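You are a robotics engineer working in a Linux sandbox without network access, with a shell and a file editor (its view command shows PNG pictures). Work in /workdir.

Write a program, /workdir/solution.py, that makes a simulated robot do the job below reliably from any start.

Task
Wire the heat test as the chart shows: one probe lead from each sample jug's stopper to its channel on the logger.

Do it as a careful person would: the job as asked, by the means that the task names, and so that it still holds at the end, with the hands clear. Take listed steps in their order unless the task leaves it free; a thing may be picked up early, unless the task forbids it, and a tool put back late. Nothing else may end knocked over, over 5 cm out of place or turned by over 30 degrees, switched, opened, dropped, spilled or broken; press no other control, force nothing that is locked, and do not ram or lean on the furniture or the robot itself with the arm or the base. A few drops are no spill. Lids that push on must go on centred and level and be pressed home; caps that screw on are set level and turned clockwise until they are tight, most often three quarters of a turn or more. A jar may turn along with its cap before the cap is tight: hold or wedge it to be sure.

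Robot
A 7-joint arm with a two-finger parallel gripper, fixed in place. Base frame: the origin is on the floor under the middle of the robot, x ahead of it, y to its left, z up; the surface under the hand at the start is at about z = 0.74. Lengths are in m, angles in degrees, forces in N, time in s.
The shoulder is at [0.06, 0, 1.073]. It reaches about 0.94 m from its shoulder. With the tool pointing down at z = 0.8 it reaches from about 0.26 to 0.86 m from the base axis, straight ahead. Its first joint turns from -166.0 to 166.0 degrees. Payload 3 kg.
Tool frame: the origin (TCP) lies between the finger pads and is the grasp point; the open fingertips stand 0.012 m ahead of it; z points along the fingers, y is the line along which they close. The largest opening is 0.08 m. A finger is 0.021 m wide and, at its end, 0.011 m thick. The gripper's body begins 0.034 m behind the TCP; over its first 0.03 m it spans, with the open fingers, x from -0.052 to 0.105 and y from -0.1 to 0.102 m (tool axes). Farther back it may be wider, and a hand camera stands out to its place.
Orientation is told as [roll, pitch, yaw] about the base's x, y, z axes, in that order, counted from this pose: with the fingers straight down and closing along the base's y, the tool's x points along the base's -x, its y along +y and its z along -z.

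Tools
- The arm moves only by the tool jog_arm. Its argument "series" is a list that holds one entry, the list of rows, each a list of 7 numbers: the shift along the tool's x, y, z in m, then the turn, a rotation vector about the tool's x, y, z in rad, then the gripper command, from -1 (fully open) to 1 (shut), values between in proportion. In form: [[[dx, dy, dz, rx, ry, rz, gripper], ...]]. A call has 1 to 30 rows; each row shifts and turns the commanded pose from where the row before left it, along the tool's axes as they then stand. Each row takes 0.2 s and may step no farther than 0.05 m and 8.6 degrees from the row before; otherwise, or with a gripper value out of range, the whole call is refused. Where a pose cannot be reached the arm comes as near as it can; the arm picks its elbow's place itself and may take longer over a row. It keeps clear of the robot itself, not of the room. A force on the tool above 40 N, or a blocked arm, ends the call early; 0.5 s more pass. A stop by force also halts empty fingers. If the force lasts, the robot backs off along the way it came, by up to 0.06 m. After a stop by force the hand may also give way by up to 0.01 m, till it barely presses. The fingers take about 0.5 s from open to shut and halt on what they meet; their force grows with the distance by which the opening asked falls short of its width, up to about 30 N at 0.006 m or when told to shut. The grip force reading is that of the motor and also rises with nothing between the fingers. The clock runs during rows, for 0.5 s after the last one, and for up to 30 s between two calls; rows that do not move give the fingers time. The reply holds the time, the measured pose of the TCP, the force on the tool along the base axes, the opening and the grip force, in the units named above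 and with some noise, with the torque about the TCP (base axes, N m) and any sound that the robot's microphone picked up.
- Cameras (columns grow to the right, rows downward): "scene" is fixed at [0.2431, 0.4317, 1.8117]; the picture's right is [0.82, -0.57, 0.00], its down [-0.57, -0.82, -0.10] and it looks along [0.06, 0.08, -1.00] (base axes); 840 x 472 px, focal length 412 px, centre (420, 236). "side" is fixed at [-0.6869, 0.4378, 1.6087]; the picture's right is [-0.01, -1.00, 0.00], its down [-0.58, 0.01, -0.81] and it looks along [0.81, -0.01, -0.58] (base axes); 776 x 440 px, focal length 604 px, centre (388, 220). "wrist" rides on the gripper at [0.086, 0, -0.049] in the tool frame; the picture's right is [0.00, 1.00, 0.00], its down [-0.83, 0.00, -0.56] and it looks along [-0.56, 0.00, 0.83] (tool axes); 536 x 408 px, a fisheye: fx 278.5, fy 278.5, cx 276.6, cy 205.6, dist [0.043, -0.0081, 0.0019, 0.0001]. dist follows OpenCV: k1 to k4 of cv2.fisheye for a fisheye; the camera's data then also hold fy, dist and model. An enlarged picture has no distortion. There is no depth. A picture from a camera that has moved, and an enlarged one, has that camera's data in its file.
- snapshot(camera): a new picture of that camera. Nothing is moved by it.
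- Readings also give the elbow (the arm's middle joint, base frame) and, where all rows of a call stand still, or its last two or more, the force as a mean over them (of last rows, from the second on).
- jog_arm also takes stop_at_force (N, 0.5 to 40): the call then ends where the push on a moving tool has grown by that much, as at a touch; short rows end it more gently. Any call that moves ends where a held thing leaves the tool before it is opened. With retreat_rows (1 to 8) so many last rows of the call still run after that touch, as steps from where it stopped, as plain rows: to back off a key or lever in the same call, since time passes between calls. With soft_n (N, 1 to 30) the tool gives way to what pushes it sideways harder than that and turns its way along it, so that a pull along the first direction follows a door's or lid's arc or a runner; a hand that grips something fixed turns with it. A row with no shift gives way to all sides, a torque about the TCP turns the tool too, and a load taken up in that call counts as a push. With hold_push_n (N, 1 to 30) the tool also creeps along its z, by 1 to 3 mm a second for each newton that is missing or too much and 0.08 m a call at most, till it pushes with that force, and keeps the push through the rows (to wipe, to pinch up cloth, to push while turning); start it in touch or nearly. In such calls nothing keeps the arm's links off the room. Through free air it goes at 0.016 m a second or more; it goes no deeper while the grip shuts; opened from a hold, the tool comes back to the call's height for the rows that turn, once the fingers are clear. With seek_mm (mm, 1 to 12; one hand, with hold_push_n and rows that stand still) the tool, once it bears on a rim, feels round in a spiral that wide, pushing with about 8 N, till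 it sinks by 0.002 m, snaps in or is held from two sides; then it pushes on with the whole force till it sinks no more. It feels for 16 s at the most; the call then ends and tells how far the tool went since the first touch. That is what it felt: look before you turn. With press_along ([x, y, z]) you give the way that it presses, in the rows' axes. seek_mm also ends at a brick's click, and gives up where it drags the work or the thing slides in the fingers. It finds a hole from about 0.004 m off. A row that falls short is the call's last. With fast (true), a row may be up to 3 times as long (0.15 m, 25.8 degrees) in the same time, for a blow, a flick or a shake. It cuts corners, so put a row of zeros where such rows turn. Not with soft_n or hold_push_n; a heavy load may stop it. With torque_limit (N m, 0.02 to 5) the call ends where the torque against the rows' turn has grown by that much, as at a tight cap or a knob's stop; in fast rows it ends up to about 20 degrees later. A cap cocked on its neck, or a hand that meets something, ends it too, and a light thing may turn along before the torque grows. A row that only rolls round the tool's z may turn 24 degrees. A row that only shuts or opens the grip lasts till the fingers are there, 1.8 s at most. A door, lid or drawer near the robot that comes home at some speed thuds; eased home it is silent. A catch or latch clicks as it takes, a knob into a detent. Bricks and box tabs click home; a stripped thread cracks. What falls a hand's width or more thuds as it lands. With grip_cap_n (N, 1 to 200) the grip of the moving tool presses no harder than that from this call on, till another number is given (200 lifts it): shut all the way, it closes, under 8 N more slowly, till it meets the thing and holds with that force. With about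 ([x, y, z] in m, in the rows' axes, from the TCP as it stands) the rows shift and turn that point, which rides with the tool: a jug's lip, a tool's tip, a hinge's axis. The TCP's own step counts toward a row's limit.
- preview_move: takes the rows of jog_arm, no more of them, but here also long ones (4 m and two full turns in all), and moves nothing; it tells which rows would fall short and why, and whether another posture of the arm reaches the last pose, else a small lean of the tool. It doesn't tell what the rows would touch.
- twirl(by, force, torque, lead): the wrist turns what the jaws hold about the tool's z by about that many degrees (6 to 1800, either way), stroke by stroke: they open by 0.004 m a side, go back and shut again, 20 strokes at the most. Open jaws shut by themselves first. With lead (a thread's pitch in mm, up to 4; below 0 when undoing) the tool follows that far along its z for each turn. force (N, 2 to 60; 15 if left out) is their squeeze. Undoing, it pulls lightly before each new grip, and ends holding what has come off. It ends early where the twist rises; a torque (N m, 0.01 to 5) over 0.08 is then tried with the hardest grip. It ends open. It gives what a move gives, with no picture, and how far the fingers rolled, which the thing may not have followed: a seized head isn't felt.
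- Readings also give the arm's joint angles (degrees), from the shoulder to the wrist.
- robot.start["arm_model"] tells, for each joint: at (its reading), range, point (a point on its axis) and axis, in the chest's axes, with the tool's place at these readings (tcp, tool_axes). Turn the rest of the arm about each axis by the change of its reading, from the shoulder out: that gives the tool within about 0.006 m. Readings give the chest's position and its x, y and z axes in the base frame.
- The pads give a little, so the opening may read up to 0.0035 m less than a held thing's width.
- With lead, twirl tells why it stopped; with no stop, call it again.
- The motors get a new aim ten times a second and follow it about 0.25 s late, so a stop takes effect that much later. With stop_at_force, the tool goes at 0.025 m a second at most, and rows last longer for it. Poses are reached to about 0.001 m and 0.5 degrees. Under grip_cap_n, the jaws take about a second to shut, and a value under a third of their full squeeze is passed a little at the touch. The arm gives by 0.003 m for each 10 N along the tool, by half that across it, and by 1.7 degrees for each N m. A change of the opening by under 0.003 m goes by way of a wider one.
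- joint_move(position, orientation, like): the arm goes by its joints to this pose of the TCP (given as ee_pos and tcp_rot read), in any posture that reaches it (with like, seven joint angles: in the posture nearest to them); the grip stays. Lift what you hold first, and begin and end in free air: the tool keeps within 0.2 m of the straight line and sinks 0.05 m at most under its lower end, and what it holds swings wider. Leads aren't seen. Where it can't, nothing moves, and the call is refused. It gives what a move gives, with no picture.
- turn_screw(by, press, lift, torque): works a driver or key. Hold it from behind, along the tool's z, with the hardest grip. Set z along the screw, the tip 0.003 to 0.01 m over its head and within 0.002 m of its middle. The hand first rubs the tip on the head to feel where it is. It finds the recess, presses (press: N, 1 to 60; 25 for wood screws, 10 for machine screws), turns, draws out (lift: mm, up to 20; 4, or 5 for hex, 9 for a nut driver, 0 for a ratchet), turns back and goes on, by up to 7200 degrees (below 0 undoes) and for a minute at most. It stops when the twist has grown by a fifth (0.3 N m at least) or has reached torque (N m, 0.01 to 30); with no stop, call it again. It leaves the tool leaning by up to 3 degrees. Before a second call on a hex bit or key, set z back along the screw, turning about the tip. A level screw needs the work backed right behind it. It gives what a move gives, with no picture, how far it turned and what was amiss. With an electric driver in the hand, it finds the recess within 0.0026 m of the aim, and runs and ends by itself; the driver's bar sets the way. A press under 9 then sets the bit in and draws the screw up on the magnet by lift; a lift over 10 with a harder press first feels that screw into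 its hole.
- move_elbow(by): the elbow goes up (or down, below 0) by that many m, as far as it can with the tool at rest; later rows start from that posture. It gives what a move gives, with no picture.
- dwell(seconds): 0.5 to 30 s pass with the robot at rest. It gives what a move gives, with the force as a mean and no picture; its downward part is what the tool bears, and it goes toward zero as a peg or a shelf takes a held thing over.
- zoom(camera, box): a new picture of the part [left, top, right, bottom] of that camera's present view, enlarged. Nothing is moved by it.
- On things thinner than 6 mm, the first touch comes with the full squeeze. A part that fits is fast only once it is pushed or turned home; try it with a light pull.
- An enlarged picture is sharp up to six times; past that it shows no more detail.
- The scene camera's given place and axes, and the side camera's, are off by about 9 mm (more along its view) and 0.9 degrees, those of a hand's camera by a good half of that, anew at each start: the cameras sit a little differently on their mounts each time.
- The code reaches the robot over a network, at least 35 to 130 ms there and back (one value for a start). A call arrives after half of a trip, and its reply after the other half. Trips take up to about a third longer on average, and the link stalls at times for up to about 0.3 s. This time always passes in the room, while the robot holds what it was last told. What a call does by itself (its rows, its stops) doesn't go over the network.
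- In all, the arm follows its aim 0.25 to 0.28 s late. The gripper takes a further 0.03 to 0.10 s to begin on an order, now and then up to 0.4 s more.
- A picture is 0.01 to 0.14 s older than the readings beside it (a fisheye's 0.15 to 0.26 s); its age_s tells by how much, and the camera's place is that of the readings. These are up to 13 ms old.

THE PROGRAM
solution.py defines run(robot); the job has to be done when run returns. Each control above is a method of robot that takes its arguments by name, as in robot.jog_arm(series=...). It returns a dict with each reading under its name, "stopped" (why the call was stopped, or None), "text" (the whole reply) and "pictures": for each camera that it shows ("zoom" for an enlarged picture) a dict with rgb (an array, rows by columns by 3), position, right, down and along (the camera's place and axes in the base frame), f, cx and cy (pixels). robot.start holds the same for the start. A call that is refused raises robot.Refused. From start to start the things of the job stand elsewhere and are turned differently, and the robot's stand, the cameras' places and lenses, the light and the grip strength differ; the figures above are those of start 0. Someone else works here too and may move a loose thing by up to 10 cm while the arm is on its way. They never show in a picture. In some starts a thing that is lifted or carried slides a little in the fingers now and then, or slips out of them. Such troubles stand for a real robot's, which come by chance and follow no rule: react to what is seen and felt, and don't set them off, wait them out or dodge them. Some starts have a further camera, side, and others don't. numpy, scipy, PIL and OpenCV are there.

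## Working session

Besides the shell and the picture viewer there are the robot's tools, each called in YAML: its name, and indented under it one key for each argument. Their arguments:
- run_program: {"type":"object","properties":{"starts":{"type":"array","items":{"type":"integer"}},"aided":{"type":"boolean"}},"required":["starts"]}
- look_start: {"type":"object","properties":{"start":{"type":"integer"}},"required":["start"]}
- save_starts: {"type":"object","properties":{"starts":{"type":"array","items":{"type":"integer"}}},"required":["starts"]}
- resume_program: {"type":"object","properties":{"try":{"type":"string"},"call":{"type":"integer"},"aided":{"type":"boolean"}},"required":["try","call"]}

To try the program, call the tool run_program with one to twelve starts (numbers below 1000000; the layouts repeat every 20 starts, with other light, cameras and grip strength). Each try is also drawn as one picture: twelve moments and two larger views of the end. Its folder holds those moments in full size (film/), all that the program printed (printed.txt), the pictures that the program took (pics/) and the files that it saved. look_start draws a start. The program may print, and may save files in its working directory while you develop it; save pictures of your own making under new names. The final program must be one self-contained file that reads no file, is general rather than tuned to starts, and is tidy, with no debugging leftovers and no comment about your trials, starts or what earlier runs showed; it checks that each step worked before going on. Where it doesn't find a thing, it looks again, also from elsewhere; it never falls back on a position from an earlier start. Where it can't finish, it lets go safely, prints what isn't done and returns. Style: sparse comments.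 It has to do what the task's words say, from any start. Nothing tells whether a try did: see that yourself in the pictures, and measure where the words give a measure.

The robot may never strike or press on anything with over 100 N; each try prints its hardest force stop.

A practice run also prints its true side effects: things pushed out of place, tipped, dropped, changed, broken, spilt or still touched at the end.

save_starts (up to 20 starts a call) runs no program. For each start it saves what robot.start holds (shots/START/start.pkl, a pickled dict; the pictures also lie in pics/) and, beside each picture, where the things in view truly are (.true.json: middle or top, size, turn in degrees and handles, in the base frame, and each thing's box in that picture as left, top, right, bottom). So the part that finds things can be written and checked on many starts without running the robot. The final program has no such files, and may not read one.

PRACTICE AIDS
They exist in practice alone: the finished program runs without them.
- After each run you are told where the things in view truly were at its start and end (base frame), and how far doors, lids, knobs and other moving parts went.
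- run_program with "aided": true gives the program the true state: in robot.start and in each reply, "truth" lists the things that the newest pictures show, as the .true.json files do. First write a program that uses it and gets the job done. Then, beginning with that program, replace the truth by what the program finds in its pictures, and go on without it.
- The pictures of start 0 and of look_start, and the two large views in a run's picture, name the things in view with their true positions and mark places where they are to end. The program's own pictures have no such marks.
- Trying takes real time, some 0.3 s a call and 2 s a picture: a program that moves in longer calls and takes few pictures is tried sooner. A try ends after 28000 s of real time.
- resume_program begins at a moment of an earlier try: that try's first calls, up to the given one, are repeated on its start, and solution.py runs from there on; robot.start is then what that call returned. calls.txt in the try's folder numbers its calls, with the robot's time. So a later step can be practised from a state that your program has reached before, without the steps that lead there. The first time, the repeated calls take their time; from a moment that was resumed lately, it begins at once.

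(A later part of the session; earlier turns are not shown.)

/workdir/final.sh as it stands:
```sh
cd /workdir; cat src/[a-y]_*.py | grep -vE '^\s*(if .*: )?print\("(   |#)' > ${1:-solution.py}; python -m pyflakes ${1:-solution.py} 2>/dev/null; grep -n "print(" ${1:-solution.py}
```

```bash
cd /workdir && sh final.sh && python -c "import solution" && cp solution.py final_032.py && cp -r src src_032 && diff final_026.py solution.py | head -120
```

```text
1870:            print(f"Not yet: {trouble}.")
1893:            print("Not done: no lead has been wired.")
1896:                print(f"Not done: the {kind.name} for channel {lead.jug.channel + 1} isn't in.")
1898:                print(f"The {kind.name} for channel {lead.jug.channel + 1} was put in, but not seen seated at the end.")
1900:            print("All leads are wired as the chart shows.")
1262c1262
< SEATED_WITHIN = 0.003
---
> SEATED_WITHIN = 0.0022
1648c1648
<     def line_up(self, lead, kind, side):
---
>     def line_up(self, lead, kind, side, outward):
1658c1658
<             aside = 0.017 * np.cross(side, Z) * np.sign(room.local(jug.hole)[0]) - 0.009 * side
---
>             aside = 0.017 * outward * np.cross(side, Z) * np.sign(room.local(jug.hole)[0]) - 0.009 * side
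1713c1713
<         """Pushes till the end snaps in, with a fresh grip where it binds."""
---
>         """Pushes till the end snaps in, with a fresh grip where it binds; tells whether it went home."""
1724,1726c1724,1736
<             if hand.snaps > snaps or (attempt > 1 and self.depth(home) > kind.pin - 0.002):
<                 return
<         raise Trouble(f"the {kind.name} doesn't snap home")
---
>             if hand.snaps > snaps or (kind is PROBE and attempt > 1 and self.depth(home) > kind.pin - 0.002):
>                 return True
>         return False
> 
>     def draw_out(self, home):
>         self.hand.shift(-max(self.depth(home) + STANDOFF[home.kind], 0) * home.way, step=0.004, stop_at_force=25)
> 
>     def shed(self, home, side):
>         """Backs a plug off and dips its tip, so that a cable that lies across it slides off; returns from above."""
>         (near, axes), far = self.aligned(home, side, STANDOFF[PLUG]), self.aligned(home, side, 0.11)[0]
>         dipped = turn(np.cross(Z, home.way), 50) @ axes
>         for pose in ((far + 0.012 * Z, dipped), (far + 0.06 * Z, axes), (near + 0.05 * Z, axes), (near, axes)):
>             self.hand.line(*pose, stop_at_force=CABLE_PULL)
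1732,1737c1742,1745
<     def insert(self, lead, kind):
<         side = self.carry(lead, kind)
<         for pecks in (PECKS[:5], PECKS):
<             home = self.line_up(lead, kind, side)
<             if self.enter(home, side, pecks):
<                 self.press_home(home, side)
---
>     def insert(self, lead, kind, side):
>         for pecks, outward in ((PECKS[:5], 1), (PECKS, -1), (PECKS[:5], 1)):
>             home = self.line_up(lead, kind, side, outward)
>             if self.enter(home, side, pecks) and self.press_home(home, side):
1740,1741c1748,1761
<             self.hand.line(*self.aligned(home, side, STANDOFF[kind]), stop_at_force=8)
<         raise Trouble(f"the {kind.name} doesn't go in")
---
>             self.draw_out(home)
>             if kind is PLUG:
>                 self.shed(home, side)
>         raise Trouble(f"the {kind.name} doesn't go home")
> 
>     def replug(self, lead, home, side):
>         """Draws out a plug that won't go home, and puts it in anew."""
>         self.mark(lead, PLUG, False)
>         lying = lead.ends[PLUG] = End(PLUG, home.along(-0.1) + (PLUG.radius - SOCKET_HEIGHT) * Z, home.way)
>         self.taken, self.way_out = lead, home
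>         self.way_back = lying.along(-PLUG.grip) + (TOUCH_HEIGHT - PLUG.radius) * Z
>         self.draw_out(home)
>         self.shed(home, side)
>         self.insert(lead, PLUG, side)
1751,1752c1771,1774
<                 self.press_home(home, side)
<                 self.leave(lead, kind)
---
>                 if self.press_home(home, side) or kind is PROBE:
>                     self.leave(lead, kind)
>                 else:
>                     self.replug(lead, home, side)
1763c1785
<                 hand.shift(-max(self.depth(home) + STANDOFF[home.kind], 0) * home.way, step=0.004, stop_at_force=25)
---
>                 self.draw_out(home)
1798c1820
<                 self.insert(lead, end.kind)
---
>                 self.insert(lead, end.kind, self.carry(lead, end.kind))
```

run_program:
  starts: [91,92,93,94,95,96,97,98,99,100,101,102]

```text
start 91: the program ran to its end; ended at 904 s after 587 calls; force stops 0; side effects: none; picture: runs/032_start91/film.png
truly, at the start (base frame, m): probe lead middle [0.036, 0.449, 0.719]; temperature probe middle [0.211, 0.354, 0.746], turned -107.0 degrees; jack plug middle [0.21, 0.409, 0.746], turned -107.0 degrees; probe lead middle [0.177, 0.593, 0.742]; temperature probe middle [0.284, 0.456, 0.746], turned -172.0 degrees; jack plug middle [0.331, 0.484, 0.746], turned 130.0 degrees; probe lead middle [0.58, 0.07, 0.742]; temperature probe middle [0.405, 0.177, 0.746], turned -134.0 degrees; jack plug middle [0.451, 0.206, 0.746], turned -140.0 degrees; probe lead middle [0.533, 0.209, 0.742]; temperature probe middle [0.36, 0.296, 0.746], turned -113.0 degrees; jack plug middle [0.393, 0.34, 0.746], turned -132.0 degrees; sample jug middle [0.632, 0.349, 0.862], turned -135.0 degrees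; sample jug middle [0.728, 0.215, 0.862], turned -141.0 degrees
truly, at the end (base frame, m): probe lead middle [0.266, 0.582, 0.854]; temperature probe middle [0.258, 0.697, 0.982], turned -108.0 degrees; jack plug middle [0.438, 0.438, 0.776], turned -45.0 degrees; probe lead middle [0.468, 0.439, 0.891]; temperature probe middle [0.619, 0.336, 0.982], turned -134.0 degrees; jack plug middle [0.409, 0.466, 0.776], turned -46.0 degrees; probe lead middle [0.614, 0.273, 0.837]; temperature probe middle [0.714, 0.203, 0.982], turned 51.0 degrees; jack plug middle [0.466, 0.409, 0.776], turned 134.0 degrees; probe lead middle [0.361, 0.481, 0.846]; temperature probe middle [0.369, 0.591, 0.982], turned 37.0 degrees; jack plug middle [0.494, 0.381, 0.776], turned 132.0 degrees; sample jug middle [0.632, 0.349, 0.862], turned -135.0 degrees; sample jug middle [0.382, 0.604, 0.862], turned -135.0 degrees
All leads are wired as the chart shows.

start 92: the program ran to its end; ended at 1058 s after 679 calls; force stops 0; side effects: none; picture: runs/032_start92/film.png
truly, at the start (base frame, m): probe lead middle [0.012, 0.547, 0.742]; temperature probe middle [0.176, 0.425, 0.746], turned -121.0 degrees; jack plug middle [0.187, 0.479, 0.746], turned 93.0 degrees; probe lead middle [0.164, 0.602, 0.742]; temperature probe middle [0.281, 0.457, 0.746], turned -160.0 degrees; jack plug middle [0.321, 0.494, 0.746], turned 128.0 degrees; probe lead middle [0.374, 0.109, 0.715]; temperature probe middle [0.271, 0.278, 0.746], turned 20.0 degrees; jack plug middle [0.327, 0.278, 0.746], turned 19.0 degrees; probe lead middle [0.555, 0.21, 0.742]; temperature probe middle [0.405, 0.32, 0.746], turned -117.0 degrees; jack plug middle [0.439, 0.363, 0.746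], turned -132.0 degrees; sample jug middle [0.597, 0.385, 0.862], turned -135.0 degrees; sample jug middle [0.713, 0.273, 0.862], turned -136.0 degrees
truly, at the end (base frame, m): probe lead middle [0.271, 0.617, 0.837]; temperature probe middle [0.21, 0.727, 0.982], turned -142.0 degrees; jack plug middle [0.402, 0.473, 0.776], turned 137.0 degrees; probe lead middle [0.477, 0.365, 0.842]; temperature probe middle [0.583, 0.371, 0.982], turned -135.0 degrees; jack plug middle [0.374, 0.501, 0.776], turned 137.0 degrees; probe lead middle [0.576, 0.304, 0.842]; temperature probe middle [0.699, 0.26, 0.982], turned 55.0 degrees; jack plug middle [0.431, 0.445, 0.776], turned -45.0 degrees; probe lead middle [0.326, 0.513, 0.843]; temperature probe middle [0.329, 0.626, 0.982], turned 37.0 degrees; jack plug middle [0.459, 0.416, 0.776], turned -42.0 degrees; sample jug middle [0.597, 0.385, 0.862], turned -135.0 degrees; sample jug middle [0.342, 0.639, 0.862], turned -135.0 degrees
All leads are wired as the chart shows.

start 93: the program ran to its end; ended at 1046 s after 658 calls; force stops 1, the hardest at 40 N; side effects: none; picture: runs/032_start93/film.png
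truly, at the start (base frame, m): probe lead middle [-0.06, 0.64, 0.735]; temperature probe middle [0.114, 0.532, 0.746], turned -112.0 degrees; jack plug middle [0.115, 0.583, 0.746], turned -118.0 degrees; probe lead middle [0.11, 0.648, 0.742]; temperature probe middle [0.25, 0.499, 0.746], turned -133.0 degrees; jack plug middle [0.27, 0.551, 0.746], turned 95.0 degrees; probe lead middle [0.337, 0.214, 0.711]; temperature probe middle [0.255, 0.392, 0.746], turned 12.0 degrees; jack plug middle [0.313, 0.385, 0.746], turned 12.0 degrees; probe lead middle [0.498, 0.204, 0.742]; temperature probe middle [0.407, 0.386, 0.746], turned -163.0 degrees; jack plug middle [0.461, 0.387, 0.746], turned -168.0 degrees; sample jug middle [0.307, 0.745, 0.862], turned -135.0 degrees; sample jug middle [0.561, 0.491, 0.862], turned -135.0 degrees
truly, at the end (base frame, m): probe lead middle [0.193, 0.711, 0.848]; temperature probe middle [0.187, 0.838, 0.982], turned 35.0 degrees; jack plug middle [0.367, 0.579, 0.776], turned -45.0 degrees; probe lead middle [0.44, 0.476, 0.848]; temperature probe middle [0.548, 0.478, 0.982], turned -128.0 degrees; jack plug middle [0.338, 0.607, 0.776], turned 137.0 degrees; probe lead middle [0.524, 0.399, 0.85]; temperature probe middle [0.638, 0.342, 0.982], turned 49.0 degrees; jack plug middle [0.395, 0.551, 0.776], turned -45.0 degrees; probe lead middle [0.389, 0.588, 0.88]; temperature probe middle [0.293, 0.732, 0.982], turned 35.0 degrees; jack plug middle [0.423, 0.523, 0.776], turned 133.0 degrees; sample jug middle [0.307, 0.745, 0.862], turned -135.0 degrees; sample jug middle [0.561, 0.491, 0.862], turned -135.0 degrees
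Not yet: the fingers missed the lead.
Not yet: the fingers missed the lead.
All leads are wired as the chart shows.

start 94: the program ran to its end; ended at 947 s after 598 calls; force stops 0; side effects: none; picture: runs/032_start94/film.png
truly, at the start (base frame, m): probe lead middle [0.065, 0.631, 0.742]; temperature probe middle [0.16, 0.45, 0.746], turned -146.0 degrees; jack plug middle [0.193, 0.495, 0.746], turned 66.0 degrees; probe lead middle [0.153, 0.665, 0.742]; temperature probe middle [0.259, 0.499, 0.746], turned -155.0 degrees; jack plug middle [0.297, 0.539, 0.746], turned 155.0 degrees; probe lead middle [0.561, 0.229, 0.742]; temperature probe middle [0.366, 0.291, 0.746], turned -117.0 degrees; jack plug middle [0.404, 0.331, 0.746], turned 162.0 degrees; probe lead middle [0.538, 0.316, 0.743]; temperature probe middle [0.384, 0.43, 0.746], turned -126.0 degrees; jack plug middle [0.426, 0.465, 0.746], turned -140.0 degrees; sample jug middle [0.561, 0.491, 0.862], turned -135.0 degrees; sample jug middle [0.663, 0.363, 0.862], turned -133.0 degrees
truly, at the end (base frame, m): probe lead middle [0.237, 0.729, 0.841]; temperature probe middle [0.189, 0.848, 0.982], turned -139.0 degrees; jack plug middle [0.367, 0.579, 0.776], turned 140.0 degrees; probe lead middle [0.433, 0.475, 0.838]; temperature probe middle [0.548, 0.478, 0.982], turned -129.0 degrees; jack plug middle [0.339, 0.607, 0.776], turned 137.0 degrees; probe lead middle [0.521, 0.45, 0.847]; temperature probe middle [0.65, 0.35, 0.982], turned 52.0 degrees; jack plug middle [0.395, 0.551, 0.776], turned 134.0 degrees; probe lead middle [0.289, 0.61, 0.837]; temperature probe middle [0.291, 0.73, 0.982], turned 53.0 degrees; jack plug middle [0.423, 0.523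, 0.776], turned 132.0 degrees; sample jug middle [0.304, 0.743, 0.862], turned -135.0 degrees; sample jug middle [0.561, 0.491, 0.862], turned -135.0 degrees
All leads are wired as the chart shows.

start 95: the program ran to its end; ended at 1224 s after 808 calls; force stops 0; side effects: none; picture: runs/032_start95/film.png
truly, at the start (base frame, m): probe lead middle [0.04, 0.469, 0.739]; temperature probe middle [0.2, 0.342, 0.746], turned -120.0 degrees; jack plug middle [0.211, 0.396, 0.746], turned -120.0 degrees; probe lead middle [0.097, 0.703, 0.742]; temperature probe middle [0.24, 0.558, 0.746], turned -130.0 degrees; jack plug middle [0.259, 0.609, 0.746], turned 83.0 degrees; probe lead middle [0.406, 0.26, 0.742]; temperature probe middle [0.303, 0.42, 0.746], turned -144.0 degrees; jack plug middle [0.354, 0.441, 0.746], turned 156.0 degrees; probe lead middle [0.524, 0.25, 0.742]; temperature probe middle [0.375, 0.344, 0.746], turned -103.0 degrees; jack plug middle [0.4, 0.393, 0.746], turned -126.0 degrees
truly, at the end (base frame, m): probe lead middle [0.28, 0.633, 0.856]; temperature probe middle [0.237, 0.756, 0.982], turned -125.0 degrees; jack plug middle [0.402, 0.473, 0.776], turned -46.0 degrees; probe lead middle [0.471, 0.482, 0.901]; temperature probe middle [0.584, 0.371, 0.982], turned -127.0 degrees; jack plug middle [0.374, 0.501, 0.776], turned 136.0 degrees; probe lead middle [0.59, 0.317, 0.856]; temperature probe middle [0.699, 0.26, 0.982], turned -144.0 degrees; jack plug middle [0.43, 0.445, 0.776], turned -45.0 degrees; probe lead middle [0.362, 0.541, 0.853]; temperature probe middle [0.382, 0.659, 0.982], turned 47.0 degrees; jack plug middle [0.459, 0.417, 0.776], turned 133.0 degrees
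All leads are wired as the chart shows.

start 96: the program ran to its end; ended at 1025 s after 625 calls; force stops 0; side effects: none; picture: runs/032_start96/film.png
truly, at the start (base frame, m): probe lead middle [0.062, 0.588, 0.742]; temperature probe middle [0.182, 0.423, 0.746], turned -122.0 degrees; jack plug middle [0.209, 0.472, 0.746], turned 60.0 degrees; probe lead middle [0.122, 0.453, 0.742]; temperature probe middle [0.296, 0.345, 0.746], turned -121.0 degrees; jack plug middle [0.302, 0.399, 0.746], turned -160.0 degrees; probe lead middle [0.613, 0.132, 0.742]; temperature probe middle [0.413, 0.174, 0.746], turned -112.0 degrees; jack plug middle [0.447, 0.218, 0.746], turned -112.0 degrees; probe lead middle [0.567, 0.22, 0.743]; temperature probe middle [0.409, 0.334, 0.746], turned -129.0 degrees; jack plug middle [0.453, 0.367, 0.746], turned -140.0 degrees; sample jug middle [0.712, 0.276, 0.862], turned -137.0 degrees; sample jug middle [0.597, 0.385, 0.862], turned -135.0 degrees
truly, at the end (base frame, m): probe lead middle [0.473, 0.472, 0.883]; temperature probe middle [0.583, 0.371, 0.982], turned 37.0 degrees; jack plug middle [0.374, 0.501, 0.776], turned 137.0 degrees; probe lead middle [0.227, 0.609, 0.849]; temperature probe middle [0.223, 0.736, 0.982], turned -129.0 degrees; jack plug middle [0.402, 0.473, 0.776], turned 138.0 degrees; probe lead middle [0.584, 0.321, 0.835]; temperature probe middle [0.698, 0.263, 0.982], turned 71.0 degrees; jack plug middle [0.431, 0.445, 0.776], turned 133.0 degrees; probe lead middle [0.33, 0.508, 0.839]; temperature probe middle [0.34, 0.626, 0.982], turned 35.0 degrees; jack plug middle [0.459, 0.416, 0.776], turned -43.0 degrees; sample jug middle [0.354, 0.639, 0.862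], turned -137.0 degrees; sample jug middle [0.597, 0.385, 0.862], turned -135.0 degrees
Not yet: the lead has slipped out of the fingers.
All leads are wired as the chart shows.

start 97: the program ran to its end; ended at 869 s after 539 calls; force stops 0; side effects: none; picture: runs/032_start97/film.png
truly, at the start (base frame, m): probe lead middle [0.151, 0.515, 0.741]; temperature probe middle [0.314, 0.392, 0.746], turned -120.0 degrees; jack plug middle [0.325, 0.446, 0.746], turned -120.0 degrees; probe lead middle [0.203, 0.672, 0.742]; temperature probe middle [0.356, 0.536, 0.746], turned -126.0 degrees; jack plug middle [0.371, 0.589, 0.746], turned 86.0 degrees; probe lead middle [0.601, 0.144, 0.743]; temperature probe middle [0.435, 0.268, 0.747], turned 49.0 degrees; jack plug middle [0.488, 0.284, 0.746], turned 32.0 degrees; probe lead middle [0.614, 0.169, 0.743]; temperature probe middle [0.522, 0.351, 0.746], turned 21.0 degrees; jack plug middle [0.576, 0.353, 0.746], turned 20.0 degrees; sample jug middle [0.317, 0.765, 0.862], turned -135.0 degrees; sample jug middle [0.458, 0.688, 0.862], turned -137.0 degrees
truly, at the end (base frame, m): probe lead middle [0.348, 0.632, 0.842]; temperature probe middle [0.304, 0.751, 0.982], turned -130.0 degrees; jack plug middle [0.508, 0.508, 0.776], turned -46.0 degrees; probe lead middle [0.578, 0.405, 0.838]; temperature probe middle [0.689, 0.407, 0.982], turned -144.0 degrees; jack plug middle [0.48, 0.537, 0.776], turned -47.0 degrees; probe lead middle [0.68, 0.337, 0.845]; temperature probe middle [0.796, 0.301, 0.982], turned 50.0 degrees; jack plug middle [0.537, 0.48, 0.776], turned -44.0 degrees; probe lead middle [0.422, 0.545, 0.85]; temperature probe middle [0.444, 0.675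, 0.982], turned 39.0 degrees; jack plug middle [0.565, 0.452, 0.776], turned -44.0 degrees; sample jug middle [0.703, 0.42, 0.862], turned -135.0 degrees
All leads are wired as the chart shows.

start 98: the program ran to its end; ended at 997 s after 648 calls; force stops 0; side effects: none; picture: runs/032_start98/film.png
truly, at the start (base frame, m): probe lead middle [0.19, 0.606, 0.743]; temperature probe middle [0.236, 0.408, 0.746], turned 20.0 degrees; jack plug middle [0.28, 0.442, 0.746], turned 21.0 degrees; probe lead middle [0.181, 0.681, 0.743]; temperature probe middle [0.282, 0.503, 0.746], turned 30.0 degrees; jack plug middle [0.312, 0.548, 0.746], turned -144.0 degrees; probe lead middle [0.527, 0.189, 0.743]; temperature probe middle [0.351, 0.302, 0.746], turned 53.0 degrees; jack plug middle [0.406, 0.319, 0.746], turned 36.0 degrees; probe lead middle [0.507, 0.241, 0.743]; temperature probe middle [0.405, 0.415, 0.746], turned 31.0 degrees; jack plug middle [0.459, 0.423, 0.746], turned 23.0 degrees; sample jug middle [0.597, 0.455, 0.862], turned -135.0 degrees; sample jug middle [0.727, 0.367, 0.862], turned -132.0 degrees
truly, at the end (base frame, m): probe lead middle [0.262, 0.685, 0.835]; temperature probe middle [0.215, 0.808, 0.982], turned -129.0 degrees; jack plug middle [0.402, 0.544, 0.776], turned 136.0 degrees; probe lead middle [0.458, 0.441, 0.837]; temperature probe middle [0.583, 0.442, 0.982], turned -128.0 degrees; jack plug middle [0.374, 0.572, 0.776], turned -49.0 degrees; probe lead middle [0.586, 0.389, 0.839]; temperature probe middle [0.714, 0.352, 0.982], turned 47.0 degrees; jack plug middle [0.431, 0.515, 0.776], turned 134.0 degrees; probe lead middle [0.329, 0.579, 0.839]; temperature probe middle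 [0.329, 0.697, 0.982], turned 57.0 degrees; jack plug middle [0.459, 0.487, 0.776], turned -43.0 degrees; sample jug middle [0.342, 0.71, 0.862], turned -135.0 degrees; sample jug middle [0.597, 0.455, 0.862], turned -135.0 degrees
Not yet: the fingers missed the lead.
All leads are wired as the chart shows.

start 99: the program ran to its end; ended at 1044 s after 660 calls; force stops 0; side effects: none; picture: runs/032_start99/film.png
truly, at the start (base frame, m): probe lead middle [0.139, 0.697, 0.742]; temperature probe middle [0.204, 0.503, 0.746], turned -156.0 degrees; jack plug middle [0.243, 0.542, 0.746], turned 56.0 degrees; probe lead middle [0.253, 0.69, 0.742]; temperature probe middle [0.329, 0.5, 0.746], turned -153.0 degrees; jack plug middle [0.366, 0.541, 0.746], turned 60.0 degrees; probe lead middle [0.578, 0.219, 0.742]; temperature probe middle [0.405, 0.328, 0.746], turned -131.0 degrees; jack plug middle [0.451, 0.357, 0.746], turned -137.0 degrees; probe lead middle [0.615, 0.379, 0.788]; temperature probe middle [0.476, 0.428, 0.746], turned -113.0 degrees; jack plug middle [0.511, 0.469, 0.746], turned -113.0 degrees
truly, at the end (base frame, m): probe lead middle [0.35, 0.697, 0.841]; temperature probe middle [0.3, 0.818, 0.982], turned -144.0 degrees; jack plug middle [0.473, 0.544, 0.776], turned -48.0 degrees; probe lead middle [0.538, 0.439, 0.842]; temperature probe middle [0.654, 0.442, 0.982], turned -141.0 degrees; jack plug middle [0.445, 0.572, 0.776], turned -49.0 degrees; probe lead middle [0.65, 0.384, 0.845]; temperature probe middle [0.767, 0.327, 0.982], turned 46.0 degrees; jack plug middle [0.501, 0.515, 0.776], turned 134.0 degrees; probe lead middle [0.489, 0.513, 0.886]; temperature probe middle [0.408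, 0.698, 0.982], turned 18.0 degrees; jack plug middle [0.53, 0.487, 0.776], turned 135.0 degrees; sample jug middle [0.422, 0.71, 0.862], turned -141.0 degrees; sample jug middle [0.667, 0.455, 0.862], turned -135.0 degrees
Not yet: the fingers missed the lead.
All leads are wired as the chart shows.

start 100: the program ran to its end; ended at 1196 s after 818 calls; force stops 1, the hardest at 40 N; side effects: none; picture: runs/032_start100/film.png
truly, at the start (base frame, m): probe lead middle [0.082, 0.586, 0.743]; temperature probe middle [0.221, 0.435, 0.746], turned 49.0 degrees; jack plug middle [0.239, 0.486, 0.746], turned 49.0 degrees; probe lead middle [0.07, 0.678, 0.743]; temperature probe middle [0.236, 0.57, 0.746], turned 51.0 degrees; jack plug middle [0.251, 0.622, 0.746], turned 76.0 degrees; probe lead middle [0.432, 0.225, 0.743]; temperature probe middle [0.255, 0.34, 0.746], turned 52.0 degrees; jack plug middle [0.313, 0.36, 0.746], turned 44.0 degrees; probe lead middle [0.481, 0.247, 0.743]; temperature probe middle [0.378, 0.426, 0.746], turned -157.0 degrees; jack plug middle [0.433, 0.424, 0.746], turned -157.0 degrees; sample jug middle [0.206, 0.804, 0.862], turned -138.0 degrees; sample jug middle [0.342, 0.71, 0.862], turned -135.0 degrees
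truly, at the end (base frame, m): probe lead middle [0.228, 0.665, 0.84]; temperature probe middle [0.192, 0.792, 0.982], turned -137.0 degrees; jack plug middle [0.402, 0.544, 0.776], turned -46.0 degrees; probe lead middle [0.463, 0.443, 0.839]; temperature probe middle [0.581, 0.446, 0.982], turned -130.0 degrees; jack plug middle [0.374, 0.572, 0.776], turned 137.0 degrees; probe lead middle [0.575, 0.356, 0.859]; temperature probe middle [0.7, 0.334, 0.982], turned 54.0 degrees; jack plug middle [0.431, 0.515, 0.776], turned 133.0 degrees; probe lead middle [0.444, 0.554, 0.875]; temperature probe middle [0.329, 0.697, 0.982], turned -108.0 degrees; jack plug middle [0.459, 0.487, 0.776], turned 134.0 degrees; sample jug middle [0.594, 0.459, 0.862], turned -135.0 degrees
Not yet: a probe had to be pressed home again.
Not yet: a probe had to be pressed home again.
All leads are wired as the chart shows.

start 101: the program ran to its end; ended at 1173 s after 774 calls; force stops 0; side effects: none; picture: runs/032_start101/film.png
truly, at the start (base frame, m): probe lead middle [-0.092, 0.566, 0.705]; temperature probe middle [0.079, 0.476, 0.746], turned -105.0 degrees; jack plug middle [0.075, 0.534, 0.746], turned -104.0 degrees; probe lead middle [0.142, 0.632, 0.742]; temperature probe middle [0.244, 0.484, 0.746], turned -170.0 degrees; jack plug middle [0.291, 0.514, 0.746], turned 146.0 degrees; probe lead middle [0.444, 0.152, 0.742]; temperature probe middle [0.295, 0.292, 0.746], turned -143.0 degrees; jack plug middle [0.346, 0.312, 0.746], turned -148.0 degrees; probe lead middle [0.537, 0.227, 0.742]; temperature probe middle [0.397, 0.339, 0.746], turned -115.0 degrees; jack plug middle [0.43, 0.384, 0.746], turned -126.0 degrees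; sample jug middle [0.287, 0.712, 0.862], turned -139.0 degrees; sample jug middle [0.158, 0.821, 0.862], turned -130.0 degrees
truly, at the end (base frame, m): probe lead middle [0.161, 0.691, 0.851]; temperature probe middle [0.146, 0.806, 0.982], turned -106.0 degrees; jack plug middle [0.331, 0.544, 0.776], turned -46.0 degrees; probe lead middle [0.406, 0.434, 0.84]; temperature probe middle [0.513, 0.442, 0.982], turned -139.0 degrees; jack plug middle [0.303, 0.572, 0.776], turned -46.0 degrees; probe lead middle [0.52, 0.383, 0.859]; temperature probe middle [0.62, 0.324, 0.982], turned -161.0 degrees; jack plug middle [0.36, 0.515, 0.776], turned 133.0 degrees; probe lead middle [0.386, 0.583, 0.886]; temperature probe middle [0.273, 0.7, 0.982], turned 37.0 degrees; jack plug middle [0.388, 0.487, 0.776], turned -44.0 degrees; sample jug middle [0.526, 0.455, 0.862], turned -135.0 degrees; sample jug middle [0.287, 0.712, 0.862], turned -139.0 degrees
Not yet: the lead has slipped out of the fingers.
All leads are wired as the chart shows.

start 102: the program ran to its end; ended at 978 s after 630 calls; force stops 0; side effects: none; picture: runs/032_start102/film.png
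truly, at the start (base frame, m): probe lead middle [-0.016, 0.513, 0.732]; temperature probe middle [0.144, 0.387, 0.746], turned -118.0 degrees; jack plug middle [0.153, 0.442, 0.746], turned -118.0 degrees; probe lead middle [0.1, 0.585, 0.742]; temperature probe middle [0.242, 0.437, 0.746], turned -130.0 degrees; jack plug middle [0.261, 0.489, 0.746], turned 82.0 degrees; probe lead middle [0.444, 0.093, 0.743]; temperature probe middle [0.299, 0.238, 0.746], turned -145.0 degrees; jack plug middle [0.353, 0.254, 0.746], turned 33.0 degrees; probe lead middle [0.446, 0.184, 0.743]; temperature probe middle [0.373, 0.37, 0.746], turned 24.0 degrees; jack plug middle [0.426, 0.373, 0.746], turned 18.0 degrees; sample jug middle [0.559, 0.429, 0.862], turned -133.0 degrees; sample jug middle [0.684, 0.319, 0.862], turned -134.0 degrees
truly, at the end (base frame, m): probe lead middle [0.194, 0.651, 0.855]; temperature probe middle [0.187, 0.767, 0.982], turned -107.0 degrees; jack plug middle [0.367, 0.508, 0.776], turned -45.0 degrees; probe lead middle [0.434, 0.52, 0.88]; temperature probe middle [0.546, 0.415, 0.982], turned -143.0 degrees; jack plug middle [0.339, 0.537, 0.776], turned 138.0 degrees; probe lead middle [0.552, 0.358, 0.841]; temperature probe middle [0.671, 0.306, 0.982], turned 54.0 degrees; jack plug middle [0.395, 0.48, 0.776], turned -44.0 degrees; probe lead middle [0.293, 0.535, 0.857]; temperature probe middle [0.294, 0.661, 0.982], turned 117.0 degrees; jack plug middle [0.423, 0.452, 0.776], turned -41.0 degrees; sample jug middle [0.559, 0.429, 0.862], turned -133.0 degrees; sample jug middle [0.307, 0.674, 0.862], turned -135.0 degrees
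All leads are wired as the chart shows.
```

```bash
cd /workdir; md5sum solution.py final_032.py runs/032_start100/solution.py; for s in 93 100; do awk 'NF>4' runs/032_start$s/calls.txt | head -5; done; grep -h -B3 -A2 "STOP" runs/02[0-4]_*/log.txt | grep -B3 -A2 "40" | grep -vE "^--|tow" | cut -c1-110 | head -36
```

```text
e47202568f874fddcd176e994f95ce7e  solution.py
e47202568f874fddcd176e994f95ce7e  final_032.py
e47202568f874fddcd176e994f95ce7e  runs/032_start100/solution.py
   refit 0.88 [-1.3  0.4]
   skew 129
   pinch (-16, 0.0065)  open 0.053 dirt 0.0 lean 45
   STOP stopped in row 8: the force on the tool passed its limit at 40 N (the readings are from af [0.2, 0.6, 
   down [ 0.6 -0.5  0.8]
   closed 0.012 [0.1 0.1 3.6]
   push 0 41.7 [-0.2, 0.7, 0.5]
   ease [-0.  1.  0.]
   push 0 42.6 [2.2, 1.0, 20.7]
   STOP stopped in row 1: the force on the tool passed its limit at 40 N (the readings are from af [0.1, 0.5, 
   ease [-0.   0.1  0. ]
   push 0 44.9 [-1.2, 0.2, 13.6]
    [242 bench_views]
   drag [-0.105 -0.153] [-0.047 -0.169]
   pinch (-612, 0.00225)  open 0.022 dirt 0.0 lean 45
   STOP stopped in row 8: the force on the tool passed its limit at 40 N (the readings are from af [-0.1, 0.3,
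   down [0.8 0.8 2. ]
   closed 0.0014 [0.8 0.7 1.9]
   refit 0.85  
   skew 5
   pinch firm  open 0.026 dirt 0.0 lean 45
   STOP stopped in row 5: the force on the tool passed its limit at 40 N (the readings are from af [0.5, -0.5,
   down [ 0.1 -0.1  1.6]
   closed 0.0115 [ 0.1 -0.1  1.6]
   skew 135
   pinch (-14, 0.006)  open 0.046 dirt 0.0 lean 45
   down [ 0.9 -0.7  1.5]
   STOP stopped in row 1: the force on the tool passed its limit at 40 N (the readings are from af [-1.5, -2.1
   closed 0.0111 [ 1.3 -0.6  4.3]
```

View /workdir/runs/032_start100/film.png

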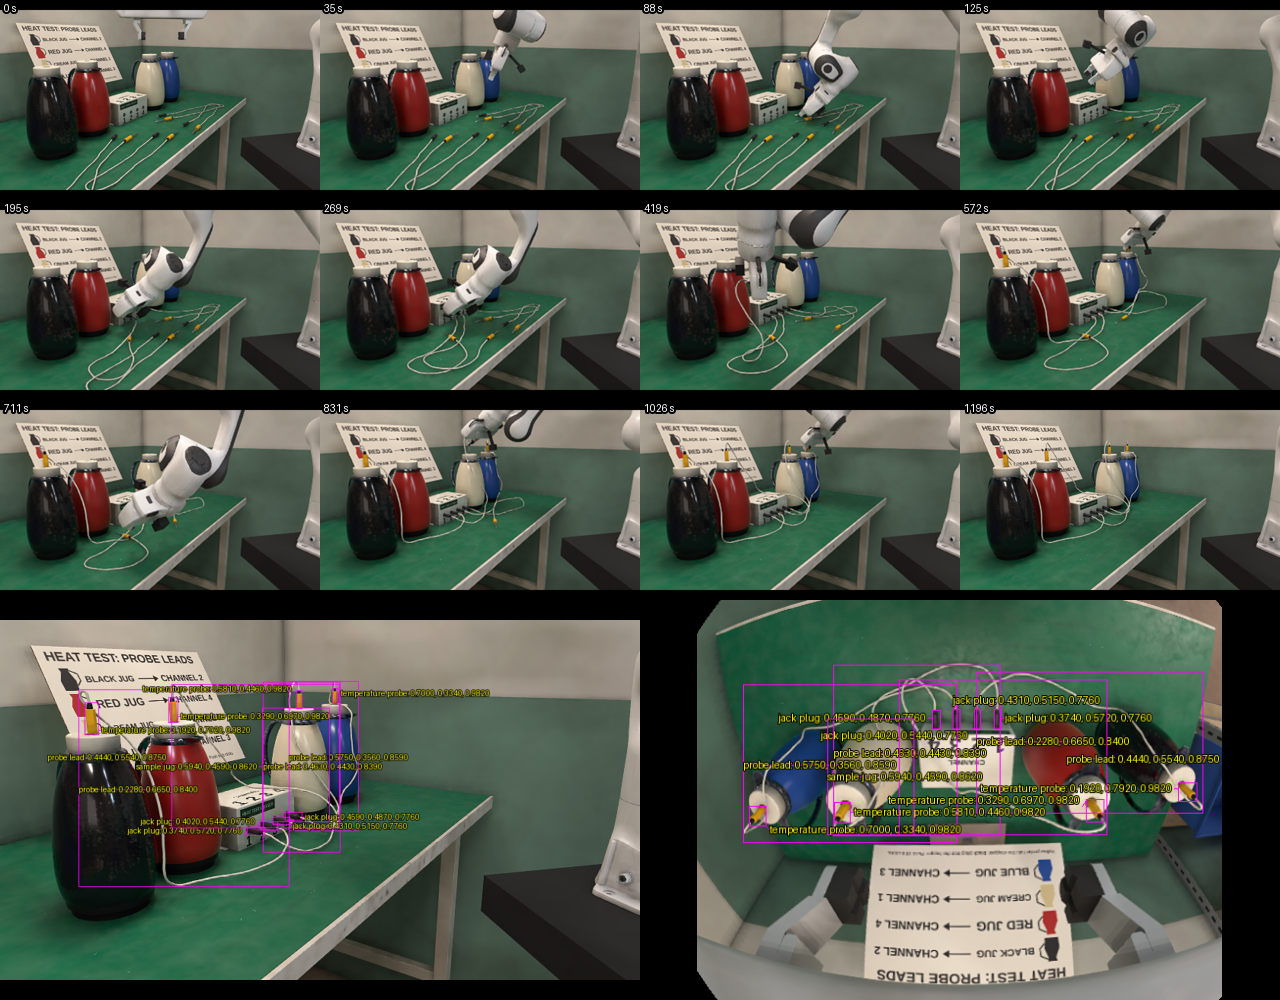

